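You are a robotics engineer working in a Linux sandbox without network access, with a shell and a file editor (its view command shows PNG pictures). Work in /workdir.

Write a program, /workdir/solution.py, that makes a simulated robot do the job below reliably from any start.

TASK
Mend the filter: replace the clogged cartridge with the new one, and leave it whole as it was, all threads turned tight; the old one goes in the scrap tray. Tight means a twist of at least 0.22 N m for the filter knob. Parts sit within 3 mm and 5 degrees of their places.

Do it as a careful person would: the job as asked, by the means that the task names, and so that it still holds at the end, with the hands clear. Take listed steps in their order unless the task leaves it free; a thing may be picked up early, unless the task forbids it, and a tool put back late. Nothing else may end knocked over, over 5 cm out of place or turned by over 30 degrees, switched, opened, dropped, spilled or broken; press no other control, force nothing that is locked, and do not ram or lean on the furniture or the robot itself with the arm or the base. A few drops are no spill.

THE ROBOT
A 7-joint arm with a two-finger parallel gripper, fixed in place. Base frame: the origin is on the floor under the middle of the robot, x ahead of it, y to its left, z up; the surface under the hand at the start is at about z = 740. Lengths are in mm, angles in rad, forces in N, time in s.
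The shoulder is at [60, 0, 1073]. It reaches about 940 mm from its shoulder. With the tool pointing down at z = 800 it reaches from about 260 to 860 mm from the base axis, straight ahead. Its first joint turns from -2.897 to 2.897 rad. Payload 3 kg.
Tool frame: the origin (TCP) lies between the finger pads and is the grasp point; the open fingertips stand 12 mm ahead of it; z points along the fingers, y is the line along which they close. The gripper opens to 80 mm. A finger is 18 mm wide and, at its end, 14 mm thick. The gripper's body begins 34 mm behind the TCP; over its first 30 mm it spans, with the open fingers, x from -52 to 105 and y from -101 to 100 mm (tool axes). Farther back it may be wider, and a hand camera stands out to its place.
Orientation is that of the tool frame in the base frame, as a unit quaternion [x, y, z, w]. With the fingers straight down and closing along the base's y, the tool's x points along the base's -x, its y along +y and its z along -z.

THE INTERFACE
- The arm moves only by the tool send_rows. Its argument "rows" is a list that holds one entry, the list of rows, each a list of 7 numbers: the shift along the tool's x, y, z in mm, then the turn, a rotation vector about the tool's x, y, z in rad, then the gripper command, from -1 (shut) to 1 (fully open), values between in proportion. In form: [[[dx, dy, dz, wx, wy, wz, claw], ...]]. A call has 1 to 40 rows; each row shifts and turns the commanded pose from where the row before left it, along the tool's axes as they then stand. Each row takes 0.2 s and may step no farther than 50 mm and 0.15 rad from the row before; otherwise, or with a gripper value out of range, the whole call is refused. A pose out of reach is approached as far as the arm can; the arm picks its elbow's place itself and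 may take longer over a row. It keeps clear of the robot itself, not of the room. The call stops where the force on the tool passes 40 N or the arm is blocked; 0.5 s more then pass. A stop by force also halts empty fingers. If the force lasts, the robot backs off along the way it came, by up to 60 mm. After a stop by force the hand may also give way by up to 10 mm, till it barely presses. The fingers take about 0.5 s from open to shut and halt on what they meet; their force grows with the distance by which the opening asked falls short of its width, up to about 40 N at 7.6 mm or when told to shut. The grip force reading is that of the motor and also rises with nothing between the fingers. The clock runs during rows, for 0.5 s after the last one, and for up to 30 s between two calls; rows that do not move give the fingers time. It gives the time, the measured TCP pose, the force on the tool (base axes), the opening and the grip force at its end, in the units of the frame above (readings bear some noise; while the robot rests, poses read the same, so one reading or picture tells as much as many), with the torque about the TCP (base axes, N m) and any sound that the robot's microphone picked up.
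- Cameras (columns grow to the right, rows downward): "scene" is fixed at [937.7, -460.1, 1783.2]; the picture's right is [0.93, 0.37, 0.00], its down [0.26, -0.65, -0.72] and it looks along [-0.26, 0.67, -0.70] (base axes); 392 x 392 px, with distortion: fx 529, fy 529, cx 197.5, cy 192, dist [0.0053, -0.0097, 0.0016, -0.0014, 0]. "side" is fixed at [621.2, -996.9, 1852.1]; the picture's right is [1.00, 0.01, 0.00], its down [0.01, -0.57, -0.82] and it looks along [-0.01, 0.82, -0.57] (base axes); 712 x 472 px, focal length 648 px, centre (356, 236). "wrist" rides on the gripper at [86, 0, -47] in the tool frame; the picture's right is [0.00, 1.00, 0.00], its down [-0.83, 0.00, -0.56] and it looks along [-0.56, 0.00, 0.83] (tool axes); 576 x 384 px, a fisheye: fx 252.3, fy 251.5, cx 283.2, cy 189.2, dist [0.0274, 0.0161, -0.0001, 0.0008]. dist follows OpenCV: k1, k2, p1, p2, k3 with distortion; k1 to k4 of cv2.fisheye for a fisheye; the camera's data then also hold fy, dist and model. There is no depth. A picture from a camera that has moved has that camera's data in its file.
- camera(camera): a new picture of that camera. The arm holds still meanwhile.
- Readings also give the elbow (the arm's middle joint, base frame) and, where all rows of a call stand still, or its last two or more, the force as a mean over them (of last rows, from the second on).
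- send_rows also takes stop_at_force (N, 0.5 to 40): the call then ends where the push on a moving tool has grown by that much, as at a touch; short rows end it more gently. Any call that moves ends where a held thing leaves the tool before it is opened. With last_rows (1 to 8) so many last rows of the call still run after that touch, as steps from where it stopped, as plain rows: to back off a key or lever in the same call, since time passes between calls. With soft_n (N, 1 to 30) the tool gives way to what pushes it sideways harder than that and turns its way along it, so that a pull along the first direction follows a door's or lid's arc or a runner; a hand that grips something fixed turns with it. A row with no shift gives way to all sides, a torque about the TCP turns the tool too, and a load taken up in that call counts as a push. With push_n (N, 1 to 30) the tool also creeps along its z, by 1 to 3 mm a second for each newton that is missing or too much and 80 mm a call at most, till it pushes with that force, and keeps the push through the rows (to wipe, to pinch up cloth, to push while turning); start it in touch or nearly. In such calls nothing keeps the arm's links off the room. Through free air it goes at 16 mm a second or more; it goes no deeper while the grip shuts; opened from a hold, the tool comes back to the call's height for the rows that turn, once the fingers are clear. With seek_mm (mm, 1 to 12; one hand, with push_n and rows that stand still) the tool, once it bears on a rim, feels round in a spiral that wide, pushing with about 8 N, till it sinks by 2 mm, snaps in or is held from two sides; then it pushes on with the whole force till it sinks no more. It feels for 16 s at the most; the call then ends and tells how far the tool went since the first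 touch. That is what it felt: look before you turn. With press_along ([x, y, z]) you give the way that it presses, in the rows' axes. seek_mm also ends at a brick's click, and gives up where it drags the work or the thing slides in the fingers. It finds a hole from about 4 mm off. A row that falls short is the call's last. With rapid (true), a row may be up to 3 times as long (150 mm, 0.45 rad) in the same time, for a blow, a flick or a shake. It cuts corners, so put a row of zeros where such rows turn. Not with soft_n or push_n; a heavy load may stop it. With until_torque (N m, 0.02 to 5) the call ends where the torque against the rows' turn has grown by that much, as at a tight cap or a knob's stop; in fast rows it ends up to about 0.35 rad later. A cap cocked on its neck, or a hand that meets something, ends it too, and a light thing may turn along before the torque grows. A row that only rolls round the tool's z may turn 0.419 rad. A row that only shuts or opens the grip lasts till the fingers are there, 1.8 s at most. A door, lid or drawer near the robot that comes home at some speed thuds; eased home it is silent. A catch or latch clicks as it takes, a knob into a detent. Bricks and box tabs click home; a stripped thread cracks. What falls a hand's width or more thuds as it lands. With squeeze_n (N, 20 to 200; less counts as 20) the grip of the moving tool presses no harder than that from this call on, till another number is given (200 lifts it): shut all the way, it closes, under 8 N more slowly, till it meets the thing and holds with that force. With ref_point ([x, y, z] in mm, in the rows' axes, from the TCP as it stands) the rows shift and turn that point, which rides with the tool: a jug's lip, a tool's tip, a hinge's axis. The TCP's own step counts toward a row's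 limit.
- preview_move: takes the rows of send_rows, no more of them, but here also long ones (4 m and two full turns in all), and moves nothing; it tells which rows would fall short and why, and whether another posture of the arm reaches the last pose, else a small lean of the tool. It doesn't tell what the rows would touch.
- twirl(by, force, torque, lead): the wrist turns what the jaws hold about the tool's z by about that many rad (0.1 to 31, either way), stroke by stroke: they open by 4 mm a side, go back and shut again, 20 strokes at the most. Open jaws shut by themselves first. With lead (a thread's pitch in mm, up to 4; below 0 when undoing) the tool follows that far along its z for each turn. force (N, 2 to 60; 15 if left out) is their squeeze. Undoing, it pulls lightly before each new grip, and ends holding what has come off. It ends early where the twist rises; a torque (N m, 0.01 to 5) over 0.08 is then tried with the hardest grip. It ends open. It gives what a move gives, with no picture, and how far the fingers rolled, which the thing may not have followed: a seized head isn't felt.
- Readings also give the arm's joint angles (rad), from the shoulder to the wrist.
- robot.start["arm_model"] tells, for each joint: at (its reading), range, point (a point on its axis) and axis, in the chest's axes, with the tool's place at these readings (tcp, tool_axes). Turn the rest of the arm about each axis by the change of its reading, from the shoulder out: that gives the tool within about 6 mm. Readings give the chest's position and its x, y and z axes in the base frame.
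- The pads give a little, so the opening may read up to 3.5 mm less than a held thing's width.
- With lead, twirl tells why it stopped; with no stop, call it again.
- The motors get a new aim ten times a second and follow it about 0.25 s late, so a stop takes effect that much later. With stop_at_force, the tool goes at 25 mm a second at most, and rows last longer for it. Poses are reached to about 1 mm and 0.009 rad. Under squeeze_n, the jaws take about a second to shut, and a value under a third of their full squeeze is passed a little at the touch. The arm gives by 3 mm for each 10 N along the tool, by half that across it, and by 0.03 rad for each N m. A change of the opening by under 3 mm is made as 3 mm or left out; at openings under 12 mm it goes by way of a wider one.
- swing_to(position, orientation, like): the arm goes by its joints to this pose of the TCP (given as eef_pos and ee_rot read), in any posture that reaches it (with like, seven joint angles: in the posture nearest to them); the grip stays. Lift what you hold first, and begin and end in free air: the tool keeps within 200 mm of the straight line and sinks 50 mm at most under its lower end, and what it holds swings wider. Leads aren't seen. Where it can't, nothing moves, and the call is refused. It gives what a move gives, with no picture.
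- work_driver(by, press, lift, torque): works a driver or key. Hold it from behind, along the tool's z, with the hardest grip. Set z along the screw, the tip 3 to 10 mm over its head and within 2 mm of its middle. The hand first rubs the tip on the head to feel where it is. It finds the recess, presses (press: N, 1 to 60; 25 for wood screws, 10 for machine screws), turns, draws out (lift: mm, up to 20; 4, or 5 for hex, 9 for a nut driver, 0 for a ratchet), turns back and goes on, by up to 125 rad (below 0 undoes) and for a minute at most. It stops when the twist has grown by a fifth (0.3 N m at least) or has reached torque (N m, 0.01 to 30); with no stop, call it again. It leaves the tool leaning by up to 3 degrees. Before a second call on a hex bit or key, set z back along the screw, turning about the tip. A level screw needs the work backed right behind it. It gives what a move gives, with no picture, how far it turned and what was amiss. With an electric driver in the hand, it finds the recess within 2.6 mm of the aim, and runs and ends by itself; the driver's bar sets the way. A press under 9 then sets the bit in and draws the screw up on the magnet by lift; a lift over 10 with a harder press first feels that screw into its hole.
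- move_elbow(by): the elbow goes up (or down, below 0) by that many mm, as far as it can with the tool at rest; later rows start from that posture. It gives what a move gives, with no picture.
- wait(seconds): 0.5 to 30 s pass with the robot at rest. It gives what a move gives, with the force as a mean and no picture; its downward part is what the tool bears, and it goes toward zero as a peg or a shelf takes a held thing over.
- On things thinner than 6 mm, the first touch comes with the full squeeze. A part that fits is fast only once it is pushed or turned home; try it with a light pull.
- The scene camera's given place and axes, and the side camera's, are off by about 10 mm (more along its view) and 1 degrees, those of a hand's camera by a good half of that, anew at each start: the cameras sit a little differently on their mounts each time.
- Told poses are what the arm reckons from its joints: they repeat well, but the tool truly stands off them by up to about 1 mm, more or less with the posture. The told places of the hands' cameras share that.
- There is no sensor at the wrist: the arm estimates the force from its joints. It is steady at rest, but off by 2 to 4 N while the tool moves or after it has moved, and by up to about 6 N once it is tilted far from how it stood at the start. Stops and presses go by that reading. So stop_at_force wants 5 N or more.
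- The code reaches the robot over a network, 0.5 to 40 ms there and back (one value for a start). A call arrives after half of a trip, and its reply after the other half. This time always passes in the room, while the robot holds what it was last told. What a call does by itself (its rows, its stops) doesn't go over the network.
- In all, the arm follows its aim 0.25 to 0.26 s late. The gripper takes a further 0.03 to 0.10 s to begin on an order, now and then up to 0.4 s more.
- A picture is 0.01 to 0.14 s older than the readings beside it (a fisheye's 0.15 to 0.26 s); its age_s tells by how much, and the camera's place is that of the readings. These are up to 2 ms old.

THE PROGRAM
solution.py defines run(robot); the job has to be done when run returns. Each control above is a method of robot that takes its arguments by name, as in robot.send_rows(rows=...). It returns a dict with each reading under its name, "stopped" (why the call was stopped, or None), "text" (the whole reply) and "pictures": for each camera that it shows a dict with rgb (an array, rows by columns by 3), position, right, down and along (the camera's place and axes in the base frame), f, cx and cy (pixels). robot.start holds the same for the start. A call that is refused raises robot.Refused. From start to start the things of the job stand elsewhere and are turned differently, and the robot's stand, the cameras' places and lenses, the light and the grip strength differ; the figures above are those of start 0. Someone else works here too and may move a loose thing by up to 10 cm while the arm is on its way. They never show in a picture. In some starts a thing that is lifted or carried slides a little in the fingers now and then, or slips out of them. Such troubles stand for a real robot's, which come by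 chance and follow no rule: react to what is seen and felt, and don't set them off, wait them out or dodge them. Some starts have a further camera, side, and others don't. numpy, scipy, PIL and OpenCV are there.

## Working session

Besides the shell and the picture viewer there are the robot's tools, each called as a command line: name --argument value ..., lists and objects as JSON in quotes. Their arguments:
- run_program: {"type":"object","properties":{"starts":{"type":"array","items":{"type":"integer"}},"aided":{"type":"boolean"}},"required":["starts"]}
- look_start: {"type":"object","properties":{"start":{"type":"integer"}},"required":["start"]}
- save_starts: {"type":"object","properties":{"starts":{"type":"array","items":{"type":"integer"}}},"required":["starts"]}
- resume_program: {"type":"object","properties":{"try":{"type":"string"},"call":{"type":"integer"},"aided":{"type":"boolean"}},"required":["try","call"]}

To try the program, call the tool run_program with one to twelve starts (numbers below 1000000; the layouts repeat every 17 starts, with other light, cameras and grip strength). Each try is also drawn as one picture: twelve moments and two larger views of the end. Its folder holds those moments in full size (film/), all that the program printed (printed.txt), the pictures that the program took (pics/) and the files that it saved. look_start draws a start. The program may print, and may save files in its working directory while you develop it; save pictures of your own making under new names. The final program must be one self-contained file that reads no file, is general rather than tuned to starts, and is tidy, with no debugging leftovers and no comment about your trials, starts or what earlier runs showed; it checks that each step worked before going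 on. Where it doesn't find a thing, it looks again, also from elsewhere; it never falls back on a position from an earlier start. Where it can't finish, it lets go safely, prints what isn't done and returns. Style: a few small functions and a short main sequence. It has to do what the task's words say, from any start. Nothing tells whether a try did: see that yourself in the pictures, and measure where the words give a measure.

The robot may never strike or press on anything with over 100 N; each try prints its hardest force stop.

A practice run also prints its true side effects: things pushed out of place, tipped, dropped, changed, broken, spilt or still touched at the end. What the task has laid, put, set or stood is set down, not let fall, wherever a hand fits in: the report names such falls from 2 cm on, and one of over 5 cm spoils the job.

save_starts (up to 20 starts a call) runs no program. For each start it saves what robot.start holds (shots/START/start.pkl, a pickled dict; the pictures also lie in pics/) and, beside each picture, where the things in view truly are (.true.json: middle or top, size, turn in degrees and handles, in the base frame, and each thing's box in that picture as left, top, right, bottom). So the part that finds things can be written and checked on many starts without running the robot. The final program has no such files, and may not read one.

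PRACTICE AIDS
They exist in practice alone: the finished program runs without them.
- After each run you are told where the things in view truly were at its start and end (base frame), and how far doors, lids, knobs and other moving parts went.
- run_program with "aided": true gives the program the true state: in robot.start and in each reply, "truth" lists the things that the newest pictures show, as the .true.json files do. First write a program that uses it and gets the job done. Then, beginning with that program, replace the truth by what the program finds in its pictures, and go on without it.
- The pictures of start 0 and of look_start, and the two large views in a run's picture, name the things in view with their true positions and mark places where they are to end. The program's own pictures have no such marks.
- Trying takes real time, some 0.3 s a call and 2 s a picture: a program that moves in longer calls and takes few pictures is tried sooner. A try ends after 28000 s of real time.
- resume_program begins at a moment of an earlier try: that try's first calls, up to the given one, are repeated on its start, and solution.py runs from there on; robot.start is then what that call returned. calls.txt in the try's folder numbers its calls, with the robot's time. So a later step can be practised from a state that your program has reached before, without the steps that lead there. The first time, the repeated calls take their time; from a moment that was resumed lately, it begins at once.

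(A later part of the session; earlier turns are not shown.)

```bash
cd /workdir/dev && wc -l p*.py shim.py build.sh && cat build.sh && cat p1_head.py p2_vision.py
```

```text
  207 p1_head.py
  271 p2_vision.py
  206 p3_arm.py
  365 p4_job.py
   75 shim.py
    5 build.sh
 1129 total
#!/bin/bash
cd /workdir/dev
cat p1_head.py p2_vision.py p3_arm.py p4_job.py > final.py
if [ "$1" = final ]; then cp final.py ../solution.py; else cat final.py shim.py $2 > ../solution.py; fi
python -c "compile(open('/workdir/solution.py').read(),'s','exec')"; wc -l final.py
"""Replace the clogged cartridge of the water filter.

The knob is unscrewed and parked, the housing is parked, the old cartridge goes in the scrap
tray, the new one goes on the rod, and housing and knob go back on. Every part is found afresh
with the wrist camera, which is first calibrated on the filter's lid. Lengths are in mm.
"""
from dataclasses import dataclass

import cv2
import numpy as np
from scipy import ndimage
from scipy.optimize import least_squares
from scipy.spatial.transform import Rotation

UP = np.array([0.0, 0.0, 1.0])
SHOULDER = np.array([60.0, 0.0, 1073.0])
TABLE = 740.0
SEAT = TABLE + 24          # floor of the filter base, under housing and cartridge
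RING_TOP = TABLE + 33      # blue ring around that floor
LID_TOP = TABLE + 132      # top of the seated housing
ROD_TOP = TABLE + 146
TRAY_FLOOR = TABLE + 4
TRAY_RIM = TABLE + 25
TRAVEL = TABLE + 268       # hand height at which a held part clears everything on the table
PITCH = 1.0                # of the knob's thread
THREAD = 6.0               # how far the knob screws down
KNOB_TOP = LID_TOP + 22    # when it is screwed down
TIGHT = 0.38               # N m, a safe margin over the 0.22 asked for
SQUEEZE = 35               # N, for carrying
TOUCH = 7                  # N
PLAY = 22                  # by which the fingers open wider than a part
ATTEMPTS = 6
STILL = (0, 0, 0, 0, 0, 0)
EDGE_BIAS = 0.45           # px by which blur moves the outline of a dark part inward


class Trouble(Exception):
    """A step went wrong in a way that another attempt may mend."""


# ---------------------------------------------------------------- geometry

def heading(angle):
    return np.array([np.cos(angle), np.sin(angle), 0.0])


def azimuth(point):
    return np.arctan2(point[1] - SHOULDER[1], point[0] - SHOULDER[0])


def at(point, z):
    return np.array([point[0], point[1], z], float)


def apart(a, b):
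    return np.hypot(a[..., 0] - b[..., 0], a[..., 1] - b[..., 1])


def arc(radius, z, first=-165, last=165, count=12):
    angle = np.radians(np.linspace(first, last, count))
    return np.stack([radius * np.cos(angle), radius * np.sin(angle), np.full(count, z)], -1)


def band(radius, *heights):
    return np.concatenate([arc(radius, z, -70, 70, 7) for z in heights])


def flanks(radius, *heights):
    return np.concatenate([arc(radius, z, -90, 90, 2) for z in heights])


def grid(centre, half, step):
    steps = np.arange(-half, half + step / 2, step)
    x, y = np.meshgrid(steps, steps, indexing="ij")
    return centre + np.stack([x, y, 0 * x], -1)


def area(centre, half):
    return grid(centre, half, 2.0 if half < 350 else 4.0).reshape(-1, 3)


def ramp(value, low, high):
    return np.clip((value - low) / (high - low), 0, 1)


def lean_of(yaw, tilt):
    """The rotation vector that swings downward fingertips by tilt toward the heading yaw."""
    return tilt * np.cross(heading(yaw), UP)


def tool_axes(yaw, lean):
    """Fingers down and closing across the heading yaw, then turned by the rotation vector lean."""
    return (Rotation.from_rotvec(lean) * Rotation.from_euler("ZY", [yaw, np.pi])).as_matrix()


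def lean_toward(direction):
    """The level rotation vector that turns UP into direction."""
    pivot = np.cross(UP, direction)
    return pivot / (np.linalg.norm(pivot) + 1e-9) * np.arctan2(np.linalg.norm(pivot), direction[2])


def lean_axes(pose):
    """Axes of a part whose pose is (x, y, z of its top's middle, lean about x, lean about y)."""
    return Rotation.from_rotvec([pose[3], pose[4], 0.0]).as_matrix()


# ---------------------------------------------------------------- the parts

@dataclass
class Shape:
    """A round part as cameras see it, measured from the middle of its top."""
    profile: list              # (radius, z) of the coloured rim whose outline is fitted
    marks: list                # (colour, present, points), with x toward the camera
    colour: str = "blue"
    cover: tuple = None        # (radius, low, high) of a cylinder that hides some of the rim
    ripple: float = 0.0        # how far the rim strays from a circle
    least: float = 0.55        # share of the outline that has to be seen


LID_PROFILE = [(27, 0), (29, -2), (29, -8)]
CAP_PROFILE = [(21.7, 0), (22, -0.3), (22, -7.7)]
CAP_MARKS = [("blue", True, np.r_[arc(14.5, 0), arc(19.5, 0)]),
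             ("blue", False, arc(27, -2, 60, 300)),
             ("dark", True, arc(4, 0) + [3, 0, 0])]
KNOBBED_MARKS = [("blue", True, arc(25.5, -0.5, -100, 100)),
                 ("blue", False, np.r_[arc(35, -3, 60, 120, 6), arc(35, -3, 240, 300, 6),
                                       arc(33, -12, -50, 50, 6)]),
                 ("blue", False, arc(12, 0, 80, 280))]
RING_PROFILE = [(36, 0), (36, -7.5)]

KNOBBED_LID = Shape(LID_PROFILE, KNOBBED_MARKS, cover=(21, 0, 24))
WHOLE_FILTER = Shape(LID_PROFILE, KNOBBED_MARKS + [
    ("dark", True, arc(12, 17)),
    ("blue", True, arc(34, RING_TOP - LID_TOP - 2, -50, 50)),
    ("blue", False, arc(49, SEAT - LID_TOP, -80, 80))])
LID = Shape(LID_PROFILE, [("blue", True, np.r_[arc(16, 0), arc(26, 0)]),
                          ("blue", False, np.r_[arc(34, -2, 60, 300), arc(33, -12, -50, 50, 6)])])
OLD_CAP = Shape(CAP_PROFILE, CAP_MARKS + [("brown", True, arc(21, -35, -45, 45))])
NEW_CAP = Shape(CAP_PROFILE, CAP_MARKS + [("brown", False, arc(21, -35, -45, 45)),
                                          ("blue", False, arc(21, -35, -45, 45))])
BARE_RING = Shape(RING_PROFILE, [("blue", True, arc(33.5, 0, -110, 110)),
                                 ("blue", False, arc(43, -8, -110, 110)),
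                                 ("blue", False, arc(18, -9, -35, 35))])
FILLED_RING = Shape(RING_PROFILE, [("blue", True, arc(33.5, 0, -80, 80)),
                                   ("blue", False, arc(43, -8, -90, 90)),
                                   ("blue", False, arc(22, 14, -45, 45))], cover=(24, 0, 92))
KNOB = Shape([(17.6, -3), (17.6, -14.5)],
             [("dark", True, np.r_[arc(8, 0), arc(15, -3)]),
              ("blue", False, arc(12, 0)),
              ("dark", False, np.r_[arc(25, -3, 60, 300), arc(26, -16, -60, 60, 6)])],
             colour="dark", ripple=1.8, least=0.8)
LYING_MARKS = [("bluish", True, band(22, -3.5)), ("bluish", True, band(22, -94.5)),
               ("blue", False, band(21, -10, -88)), ("bluish", False, flanks(26, -4, -94)),
               ("teal", False, flanks(27, -30, -68))]
LYING_OLD = Shape(CAP_PROFILE, LYING_MARKS + [("brown", True, band(21, -30, -68))])
LYING_NEW = Shape(CAP_PROFILE, LYING_MARKS + [("brown", False, band(21, -30, -68)),
                                              ("bluish", False, band(21, -30, -68))])
LYING_HOUSING = Shape(LID_PROFILE, [
    ("bluish", True, band(29, -3)), ("bluish", False, flanks(33, -2, -6)),
    ("teal", True, flanks(22, -45, -70, -95)), ("teal", False, flanks(32, -45, -70, -95)),
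    ("blue", False, band(28, -35))])
LYING_KNOB = Shape(KNOB.profile, [
    ("dark", True, band(15, -5, -12)), ("dark", True, band(8, -19)),
    ("dark", False, flanks(17, -21, 2)), ("dark", False, flanks(24, -6, -12)),
    ("dark", False, flanks(5, 6, -28))], colour="dark")
SPOUT = np.array([(47, 78), (58, 94), (72, 100), (86, 94), (96, 80), (99, 68)], float)  # radius, z


@dataclass(eq=False)
class Part:
    """A part to be handled, and where its top was last seen."""
    name: str
    shape: Shape
    width: float
    height: float
    depth: float               # of the grasp point under its top
    home: float                # height of its top when it is set on the filter
    top: np.ndarray = None


@dataclass
class Pose:
    """A pose of the hand; see tool_axes and lean_of."""
    pos: np.ndarray
    yaw: float
    tilt: float = 0.0

    @property
    def lean(self):
        return lean_of(self.yaw, self.tilt)

    @property
    def axes(self):
        return tool_axes(self.yaw, self.lean)

    def at(self, z):
        return Pose(at(self.pos, z), self.yaw, self.tilt)


@dataclass
class Hold:
    """A part in the hand: its top in tool axes, and the hand's tilt at which it is upright."""
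    part: Part
    offset: np.ndarray
    tilt: float


# ---------------------------------------------------------------- seeing

class View:
    """One picture with its camera's geometry and its colour maps."""

    def __init__(self, picture, mount=np.zeros(6)):
        self.focal = np.array([picture["f"], picture.get("fy", picture["f"])])
        self.centre = np.array([picture["cx"], picture["cy"]])
        self.dist = np.array(picture.get("dist", np.zeros(5)), float)
        self.fisheye = picture.get("model") == "fisheye"
        axes = np.array([picture["right"], picture["down"], picture["along"]], float).T
        self.told = np.array(picture["position"], float), Rotation.from_matrix(axes).as_matrix()
        self.remount(mount)
        raw = np.asarray(picture["rgb"], np.float32)
        self.rgb = cv2.GaussianBlur(raw, (0, 0), 0.7)
        red, green, blue = np.moveaxis(self.rgb, -1, 0)
        value = self.rgb.max(-1)
        rows, columns = value.shape
        centre = np.s_[: rows * 2 // 3, columns // 5: -columns // 5]
        bright = np.percentile(value[centre], 60)
        cool, cold = (green - red) / (green + red + 8), (blue - red) / (blue + red + 20)
        self.contrast = {"blue": raw[..., 2] - raw[..., 0],
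                         "dark": -60 * np.log(np.clip(raw.mean(-1) / bright, 0.12, 0.55))}
        self.colour = {"blue": ramp(cold, 0.04, 0.17),
                       "bluish": ramp(cold - np.median(cold[centre]), 0.12, 0.22),
                       "dark": ramp(value / bright, 0.62, 0.42),
                       "brown": ramp(-cool, 0.11, 0.2),
                       "teal": ramp(cool - np.median(cool[centre]), 0.02, 0.045),
                       "red": ramp((red - green) / (red + green + 20), 0.27, 0.35)
                       * ramp(blue / (green + 1), 0.45, 0.6)}
        self.finger_row = self.centre[1] + 0.27 * self.focal[1] if self.fisheye else rows

    def remount(self, mount):
        """Correct the told camera pose by a shift and a turn in the camera's own axes."""
        self.pos = self.told[0] + self.told[1] @ mount[:3]
        self.axes = self.told[1] @ Rotation.from_rotvec(mount[3:]).as_matrix()

    def project(self, points):
        x, y, z = np.moveaxis((points - self.pos) @ self.axes, -1, 0)
        k = self.dist
        if self.fisheye:
            radius = np.hypot(x, y) + 1e-9
            angle = np.arctan2(radius, z)
            q = angle ** 2
            gain = angle * (1 + q * (k[0] + q * (k[1] + q * (k[2] + q * k[3])))) / radius
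            u, v = x * gain, y * gain
        else:
            x, y = np.clip(np.array([x, y]) / np.maximum(z, 1e-3), -1.5, 1.5)
            q = x * x + y * y
            gain = 1 + q * (k[0] + q * (k[1] + q * k[4]))
            u = x * gain + 2 * k[2] * x * y + k[3] * (q + 2 * x * x)
            v = y * gain + 2 * k[3] * x * y + k[2] * (q + 2 * y * y)
        return np.stack([u, v], -1) * self.focal + self.centre

    def read(self, image, points, outside=0.0):
        return sample(image, self.project(points), outside)


def sample(image, pixels, outside):
    return ndimage.map_coordinates(image, [pixels[..., 1], pixels[..., 0]], order=1, cval=outside)


def mark_scores(view, shape, tops, up=UP):
    """How well the picture's colours agree with the shape at each of these places."""
    across = np.cross(up, view.pos - tops)
    across /= np.linalg.norm(across, axis=1, keepdims=True) + 1e-9
    frames = np.stack([np.cross(across, up), across, 0 * across + up], 1)
    scores = np.ones(len(tops))
    for colour, present, points in shape.marks:
        live = scores > 0.1
        share = view.read(view.colour[colour], tops[live, None] + points @ frames[live]).mean(1)
        scores[live] *= share if present else 1 - share
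    return scores


def likely(view, shape, tops):
    """Those places near which the picture has the shape's colour at all."""
    size = int(2 * shape.profile[-1][0] * view.focal[0] / max(view.pos[2] - tops[0, 2], 40)) + 3
    nearby = cv2.dilate(view.colour[shape.colour], np.ones((size, size), np.uint8))
    if shape.colour == "dark":     # the finger pads are dark too
        nearby[int(view.finger_row - size / 4):] = 0
    return tops[view.read(nearby, tops) > 0.6]


def spot(view, shape, tops, least=0.25):
    """The best few of these places for the top of the upright shape, as (score, place)."""
    tops = likely(view, shape, tops)
    scores = mark_scores(view, shape, tops)
    found = []
    while len(found) < 4 and len(scores) and scores.max() > least:
        best = tops[scores.argmax()]
        found.append((scores.max(), best))
        scores[apart(tops, best) < 25] = 0
    return found


def spot_lying(view, shape, tops):
    """The score, the top and the axis that best fit the shape lying on its side."""
    tops, angles = likely(view, shape, tops), np.radians(np.arange(0, 360, 10))
    if not len(tops):
        return 0.0, None, None
    scores = np.array([mark_scores(view, shape, tops, heading(angle)) for angle in angles])
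    turn, place = np.unravel_index(scores.argmax(), scores.shape)
    tops = grid(tops[place], 5, 1.0).reshape(-1, 3)
    angles = angles[turn] + np.radians(np.arange(-20, 21, 1))
    scores = np.array([mark_scores(view, shape, tops, heading(angle)) for angle in angles])
    weights = (scores / scores.max()) ** 12
    weights /= weights.sum()
    return scores.max(), weights.sum(0) @ tops, heading(weights.sum(1) @ angles)


def hole_depth(view, top):
    """How much darker than its rim the darkest spot near top is, from 0 to 1."""
    shade, spots = view.rgb.mean(-1) + 4, grid(top, 5, 1.0).reshape(-1, 1, 3)
    rims = np.percentile(view.read(shade, spots + arc(7.5, 0), 1.0), 20, axis=1)
    return 1 - (view.read(shade, spots + arc(1, 0), 1.0).mean(1) / rims).min()


def outline(profile, eye, count=72):
    """The points of a turned profile that form its outline as seen from eye."""
    angle = np.arange(count) * 2 * np.pi / count
    corners = np.array([(0, profile[0][1]), *profile, (0, profile[-1][1])], float)
    radius, z = corners[:-1, :1], corners[:-1, 1:]
    out, rise = np.diff(corners, axis=0).T[:, :, None]
    across = eye[0] * np.cos(angle) + eye[1] * np.sin(angle)
    facing = out * (eye[2] - z) - rise * (across - radius) > 0
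    corner, turn = np.nonzero(facing[:-1] != facing[1:])
    radius, z = corners[corner + 1].T
    return np.stack([radius * np.cos(angle[turn]), radius * np.sin(angle[turn]), z], -1)


def behind(points, eye, radius, low, high):
    """Which points a cylinder on the z axis hides from eye."""
    heights = np.linspace(low, high, 12)[:, None]
    along = np.clip((heights - points[:, 2]) / (eye[2] - points[:, 2]), 0, 1)
    passes = points + along[..., None] * (eye - points)
    return ((apart(passes, UP) < radius) & (along > 0)).any(0)


def trace(view, shape, pose, reach):
    """Edges within reach px of the shape's outline: its points, the edges, their normals, and
    the number of points that were tried."""
    axes = lean_axes(pose)
    eye = (view.pos - pose[:3]) @ axes
    points = outline(shape.profile, eye)
    if shape.cover:
        points = points[~behind(points, eye, *shape.cover)]
    pixels = view.project(points @ axes.T + pose[:3])
    along = view.project((points + np.cross(UP, points) / 200) @ axes.T + pose[:3]) - pixels
    along /= np.linalg.norm(along, axis=1, keepdims=True) + 1e-9
    middle = view.project(pose[:3] + axes[:, 2] * np.mean(shape.profile, 0)[1])
    normals = along[:, ::-1] * [1, -1]
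    normals *= np.sign(((pixels - middle) * normals).sum(1, keepdims=True))
    offsets = np.arange(-reach - 3, reach + 3.1, 0.25)
    lines = pixels[:, None] + offsets[:, None] * normals[:, None]
    values = np.mean([sample(view.contrast[shape.colour], lines + side * along[:, None], np.nan)
                      for side in (-1.5, 0, 1.5)], 0)
    drop = -4 * ndimage.gaussian_filter1d(np.nan_to_num(values), 4, order=1)[:, 12:-12]
    peak = drop.argmax(1).clip(1, drop.shape[1] - 2)
    before, best, after = (drop[np.arange(len(peak)), peak + k] for k in (-1, 0, 1))
    good = np.isfinite(values).all(1) & (best > 3.5) & (best >= np.maximum(before, after))
    shift = offsets[12 + peak] + (before - after) / np.minimum(before - 2 * best + after, -1e-6) / 8
    edges = pixels + (shift + EDGE_BIAS)[:, None] * normals
    return points[good], edges[good], normals[good], len(points)


def misfit(view, pose, traced):
    points, edges, normals, _ = traced
    return ((view.project(points @ lean_axes(pose).T + pose[:3]) - edges) * normals).sum(1)


def fit(view, shape, pose, slack):
    """Refine a pose on the picture's edges; slack is how far each of its numbers may be off.
    Gives the pose and the share of the outline that then lies on an edge."""
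    pose, slack = np.r_[pose, 0, 0][:5], np.array(slack, float)
    ripple = shape.ripple * view.focal[0] / np.linalg.norm(view.pos - pose[:3])
    moves = np.zeros(5)
    for reach in (7, 4, 2.5):
        traced = trace(view, shape, pose + moves * slack, reach + ripple)
        moves = least_squares(
            lambda m: np.r_[misfit(view, pose + m * slack, traced), 0.5 * m], moves,
            loss="soft_l1" if reach > 5 else "cauchy", f_scale=reach / 5 + 2 * ripple).x
    pose = pose + moves * slack
    return pose, (np.abs(misfit(view, pose, traced)) < 1 + ripple).sum() / max(traced[3], 12)


def measure(view, shape, tops):
    """The exact middle of the upright shape's top among these level places, or None."""
    for _, rough in spot(view, shape, tops, least=0.55):
        pose, share = fit(view, shape, rough, (5, 5, 0 if shape.ripple else 1, 0, 0))
        if share >= shape.least and abs(pose[2] - rough[2]) < 0.06 * (view.pos[2] - rough[2]):
            return fit(view, shape, at(pose, rough[2]), (5, 5, 0, 0, 0))[0][:3]
    return None


def calibrate(views, lids):
    """The wrist camera's true mount and the lid's place, from its rough places in the views."""
    pixels = [view.project(lid) for view, lid in zip(views, lids)]

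    def solve(errors, start, scale):
        def total(x):
            for view in views:
                view.remount(x[:6])
            return np.concatenate([*errors(np.r_[x[6:], LID_TOP, 0, 0]), x[:3] / 15, x[3:6] / 0.03])
        x = least_squares(total, start, loss="soft_l1", f_scale=scale, x_scale="jac").x
        total(x)
        return x

    x = solve(lambda pose: [view.project(pose[:3]) - pixel for view, pixel in zip(views, pixels)],
              np.r_[np.zeros(6), np.median(lids, 0)[:2]], 1.0)
    for reach in (7, 4, 3, 2.5):
        traces = [trace(view, KNOBBED_LID, np.r_[x[6:], LID_TOP, 0, 0], reach) for view in views]
        x = solve(lambda pose: [misfit(v, pose, t) for v, t in zip(views, traces)], x, reach / 10)
    pose = np.r_[x[6:], LID_TOP, 0, 0]
    near = sum((np.abs(misfit(v, pose, t)) < 1.3).sum() for v, t in zip(views, traces))
    return x[:6], pose[:3], near / sum(t[3] for t in traces)


def spout_heading(views, axis):
    """The direction from the filter's axis in which all views show the edges of the spout."""
    headings = np.array([heading(angle) for angle in np.radians(np.arange(0, 360, 2))])
    points = at(axis, TABLE) + headings[:, None] * SPOUT[:, :1] + UP * SPOUT[:, 1:]
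    edges = 0
    for view in views:
        slope = ndimage.gaussian_gradient_magnitude(np.log(view.rgb.sum(-1) + 10), 1.0)
        edges += np.log(view.read(cv2.GaussianBlur(slope, (0, 0), 1.0), points, 0.01) + 0.005)
    return headings[edges.mean(1).argmax()]


def spot_tray(view, centre, half):
    """The middle of the red tray in the square around centre, or None."""
    cells = grid(at(centre, TRAY_RIM - 3), half, 3.0)
    red = (view.read(view.colour["red"], cells) > 0.5).astype(np.uint8)
    red = cv2.morphologyEx(red, cv2.MORPH_OPEN, np.ones((2, 2), np.uint8))
    best, least = None, np.inf
    for contour in cv2.findContours(red, cv2.RETR_EXTERNAL, cv2.CHAIN_APPROX_SIMPLE)[0]:
        (column, row), sides, _ = cv2.minAreaRect(contour)
        off = np.abs(3.0 * np.sort(sides) - [112, 142]).max()
        if off < min(least, 28) and cv2.contourArea(contour) > 0.5 * np.prod(sides):
            best, least = cells[0, 0] + [3.0 * row, 3.0 * column, 0], off
    return best


class TableMap:
    """The bare table around the filter and the line where the boards behind it begin."""
    STEP = 4.0

    def __init__(self, view, axis):
        self.cells = grid(at(axis, TABLE), 440, self.STEP)
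        rgb = np.stack([view.read(view.rgb[..., k], self.cells) for k in range(3)], -1)
        rgb = cv2.GaussianBlur(rgb, (0, 0), 0.8)
        total = rgb.sum(-1) + 1
        tint = rgb / total[..., None]
        around = (np.abs(apart(self.cells, axis) - 130) < 50) & (total > 60)
        usual = np.median(tint[around], 0)
        rough = ndimage.gaussian_gradient_magnitude(np.log(total), 0.8) / self.STEP
        bare = (np.abs(tint - usual).sum(-1) < 0.035) & (rough < 0.016) & (total > 60)
        bare = ndimage.binary_opening(ndimage.binary_closing(bare), iterations=2)
        labels, _ = ndimage.label(bare)
        sizes = np.bincount(labels[around], minlength=2)
        sizes[0] = 0
        bare = np.isin(labels, np.nonzero(sizes > 0.1 * sizes.max())[0])
        self.room = ndimage.distance_transform_edt(bare) * self.STEP
        offsets = self.cells[bare] - at(axis, TABLE)
        normals = [heading(a) for a in azimuth(axis) + np.radians(np.arange(-80, 81))]
        depths = np.arange(60, 340, self.STEP)
        counts = np.array([np.histogram(offsets @ normal, depths)[0] for normal in normals], float)
        drops = -ndimage.gaussian_filter1d(counts, 1.5, axis=1, order=1, mode="nearest")
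        turn, depth = np.unravel_index(drops.argmax(), drops.shape)
        self.behind = normals[turn]
        self.wall = axis @ self.behind + depths[depth]
```

```bash
cd /workdir/dev && cat p3_arm.py
```

```text
# ---------------------------------------------------------------- moving

class Arm:
    """Moves the hand, keeps its latest readings, and notices when a held part is lost."""

    def __init__(self, robot):
        self.robot = robot
        self.claw = 1.0
        self.hold = None
        self.mount = np.zeros(6)
        self.read(robot.start)

    def read(self, reply):
        self.pos = np.array(reply["eef_pos"], float)
        self.axes = Rotation.from_quat(reply["ee_rot"]).as_matrix()
        self.gap, self.stopped = reply["finger_gap"], reply["stopped"] or ""
        self.push, self.twist = reply["wrist_force"][2], reply["wrist_torque"][2]
        self.lean = lean_toward(-self.axes[:, 2])
        left = Rotation.from_rotvec(-self.lean).apply(self.axes[:, 1])
        yaw = np.arctan2(-left[0], left[1])
        wound = azimuth(self.pos) - reply["joint angles"][6]
        self.yaw = yaw + 2 * np.pi * np.round((wound - yaw) / (2 * np.pi))
        self.tilt = self.lean @ lean_of(yaw, 1)
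        if self.hold and (self.gap < self.hold.part.width - 9 or "left the tool" in self.stopped):
            part = self.hold.part
            part.top, self.hold = at(self.held_top(), part.top[2]), None
            raise Trouble(f"the {part.name} slipped out of the fingers")

    def pose(self):
        return Pose(self.pos, self.yaw, self.tilt)

    def held_top(self):
        return self.pos + self.axes @ self.hold.offset

    def send(self, rows, **options):
        for first in range(0, len(rows), 40):
            batch = [[*map(float, row), self.claw] for row in rows[first:first + 40]]
            self.read(self.robot.send_rows(rows=[batch], **options))
            if self.stopped:
                break

    def turn_to(self, pose):
        return np.hypot(pose.yaw - self.yaw, np.linalg.norm(pose.lean - self.lean))

    def rows_to(self, pose, step):
        shift, yaw, lean = pose.pos - self.pos, pose.yaw - self.yaw, pose.lean - self.lean
        count = int(np.ceil(max(np.linalg.norm(shift) / step, self.turn_to(pose) / 0.1, 1)))
        rows, axes = [], self.axes
        for share in np.arange(1, count + 1) / count:
            after = tool_axes(self.yaw + share * yaw, self.lean + share * lean)
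            rows.append([*(shift @ axes / count), *Rotation.from_matrix(axes.T @ after).as_rotvec()])
            axes = after
        return rows

    def move(self, pose, step=30, within=3.0):
        """Go straight to a pose in free air."""
        for _ in range(3):
            self.send(self.rows_to(pose, step) + [STILL] * 3)
            error = np.linalg.norm(pose.pos - self.pos) + 60 * self.turn_to(pose)
            if error < within or self.stopped:
                break
        if error > 8:
            raise Trouble(f"the arm fell short of a pose ({self.stopped or 'out of reach'})")

    def rise(self, z=TRAVEL):
        if self.pos[2] < z - 3:
            self.move(self.pose().at(z), step=15 if self.hold else 30, within=6)

    def travel(self, pose):
        """Go to a pose by way of the height that clears everything, and feel the way down."""
        if apart(self.pos, pose.pos) > 6 or self.turn_to(pose) > 0.1:
            self.rise()
            if pose.pos[2] < TRAVEL:
                self.move(pose.at(TRAVEL), within=6)
        if pose.pos[2] < self.pos[2] - 10 and self.lower(pose, pose.pos[2], step=5):
            raise Trouble("the hand met something on its way down")
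        self.move(pose)

    def lower(self, pose, lowest, expected=None, step=3):
        """Go down under pose to the height lowest or to a touch, and tell whether it touched.
        A touch that comes higher than expected only counts once it repeats."""
        before = np.inf
        for _ in range(5):
            self.send(self.rows_to(pose.at(lowest), step), stop_at_force=TOUCH)
            if not self.stopped:
                return False
            if before - self.pos[2] < 1 or expected and self.pos[2] < expected + 2:
                break
            before = self.pos[2]
        return True

    def feel_in(self):
        """Feel round for the rod under a held part that bears on it; tells whether it went on."""
        self.send([STILL] * 4, push_n=8, seek_mm=5, press_along=(-UP @ self.axes).tolist())
        return "it sank" in self.stopped

    def open(self, gap):
        self.hold, self.claw = None, min(gap / 40 - 1, 1.0)
        self.send([STILL] * 2)

    def shut(self, squeeze):
        self.claw = -1.0
        self.send([STILL] * 2, squeeze_n=squeeze)

    def twirl(self, **options):
        reply = self.robot.twirl(force=30, **options)
        self.read(reply)
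        return reply["fingers rolled"]

    def look(self, camera="wrist"):
        picture = self.robot.camera(camera=camera)["pictures"][camera]
        return View(picture, self.mount if camera == "wrist" else np.zeros(6))


def hand_points(gap):
    """Points on the fingers, the gripper's body and the wrist, in tool axes."""
    fingers = [(x, side * (gap / 2 + out), z) for x in (-9, 9) for side in (-1, 1)
               for out, z in ((0, 12), (14, 12), (22, -8), (34, -26))]
    body = [(x, y, z) for x in np.linspace(-52, 105, 9) for y in np.linspace(-101, 101, 11)
            for z in (-34, -64)]
    return np.r_[fingers, body, arc(70, -130), arc(100, -207)]


def reach_margin(pos, axes):
    """How far the wrist is inside the arm's reach."""
    wrist = pos - 207 * axes[:, 2] - SHOULDER
    along = wrist @ axes[:, 2]
    across = np.linalg.norm(wrist - along * axes[:, 2])
    return min(710 - np.hypot(across - 88, along), np.hypot(*wrist[:2]) - 240)


class Bench:
    """What is known of the work place."""

    def __init__(self, arm):
        self.arm = arm
        self.knob = Part("knob", KNOB, 37, 22, 6, KNOB_TOP)
        self.housing = Part("housing", LID, 58, 108, 8, LID_TOP)
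        self.old = Part("clogged cartridge", OLD_CAP, 44, 98, 6, SEAT + 98)
        self.new = Part("new cartridge", NEW_CAP, 44, 98, 6, SEAT + 98)
        self.stack = [self.old, self.housing, self.knob]
        self.axis = self.spout = self.table = self.tray = None
        self.wound = 0.0           # rad by which the knob has been screwed back on
        self.random, self.variety = np.random.default_rng(0), 0.0

    def loose_parts(self):
        return [part for part in (self.knob, self.housing, self.old, self.new)
                if part.top is not None and part not in self.stack]

    def obstacles(self, handled, top):
        """Upright cylinders (x, y, top, radius) around all that the hand must not meet."""
        posts = [(*at(self.axis, RING_TOP), 62)]
        posts += [(*at(self.axis + r * self.spout, TABLE + z + 7), 9) for r, z in SPOUT]
        if apart(top, self.axis) > 12:
            posts += [(*at(self.axis, ROD_TOP), 4)]
            posts += [(*at(self.axis, part.home), part.width / 2) for part in self.stack]
        posts += [(*part.top, part.width / 2) for part in self.loose_parts() if part is not handled]
        return np.array(posts)

    def plan(self, part, top, offset, tilts):
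        """The most comfortable pose of the hand that has the tool's point offset at top.
        Only where nothing else fits may the hand overhang the foot of a board that leans away."""
        posts, hand = self.obstacles(part, top), hand_points(part.width + PLAY)
        best, least = None, np.inf
        for turn in np.radians(np.arange(-100, 196, 10)):
            for tilt in tilts:
                pose = Pose(top, azimuth(top) + turn, tilt)
                axes = pose.axes
                pose.pos = top - axes @ offset
                points = pose.pos + hand @ axes.T
                gaps = np.maximum(apart(points[:, None], posts) - posts[:, 3],
                                  points[:, 2:] - posts[:, 2])
                before, above = self.table.wall - points @ self.table.behind, points[:, 2] - TABLE
                room = min(gaps.min(), (before + 0.5 * above).min(), above.min() + 5,
                           *(reach_margin(pos, axes) + 10 for pos in (pose.pos, at(pose.pos, TRAVEL))))
                cost = (max(18 - room, 0) / 8 + np.clip(10 - before.min(), 0, 30) / 10
                        + abs(tilt) * (3 if tilt > 0 else 2) + abs(turn) / 8
                        + self.random.random() * self.variety)
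                if room > 5 and cost < least:
                    best, least = pose, cost
        if best is None:
            raise Trouble(f"there is no room for the hand with the {part.name}")
        return best

    def viewpoint(self, point, z):
        """An upright pose at height z from which the wrist camera sees point."""
        pos = at(point, z)
        pos -= heading(azimuth(pos)) * (apart(pos, SHOULDER) - np.clip(apart(pos, SHOULDER), 330, 775))
        if self.table:
            pos -= self.table.behind * max(pos @ self.table.behind - self.table.wall + 130, 0)
        return Pose(pos, azimuth(point))

    def free_spot(self, part):
        """A place on the bare table, well away from everything, to stand a part on."""
        cells, room = self.table.cells, self.table.room
        room = np.minimum(room, np.minimum(apart(cells, self.axis) - 62, apart(cells, self.tray) - 90))
        for other in self.loose_parts():
            if other is not part:
                room = np.minimum(room, apart(cells, other.top) - other.width / 2)
        room = np.minimum(room, self.table.wall - cells @ self.table.behind - 60)
        room[np.abs(apart(cells, SHOULDER) - 540) > 200] = 0
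        worth = np.minimum(room, 125) - apart(cells, self.axis) / 10
        worth += 15 * self.variety * self.random.random(worth.shape)
        return cells.reshape(-1, 3)[worth.argmax()]
```

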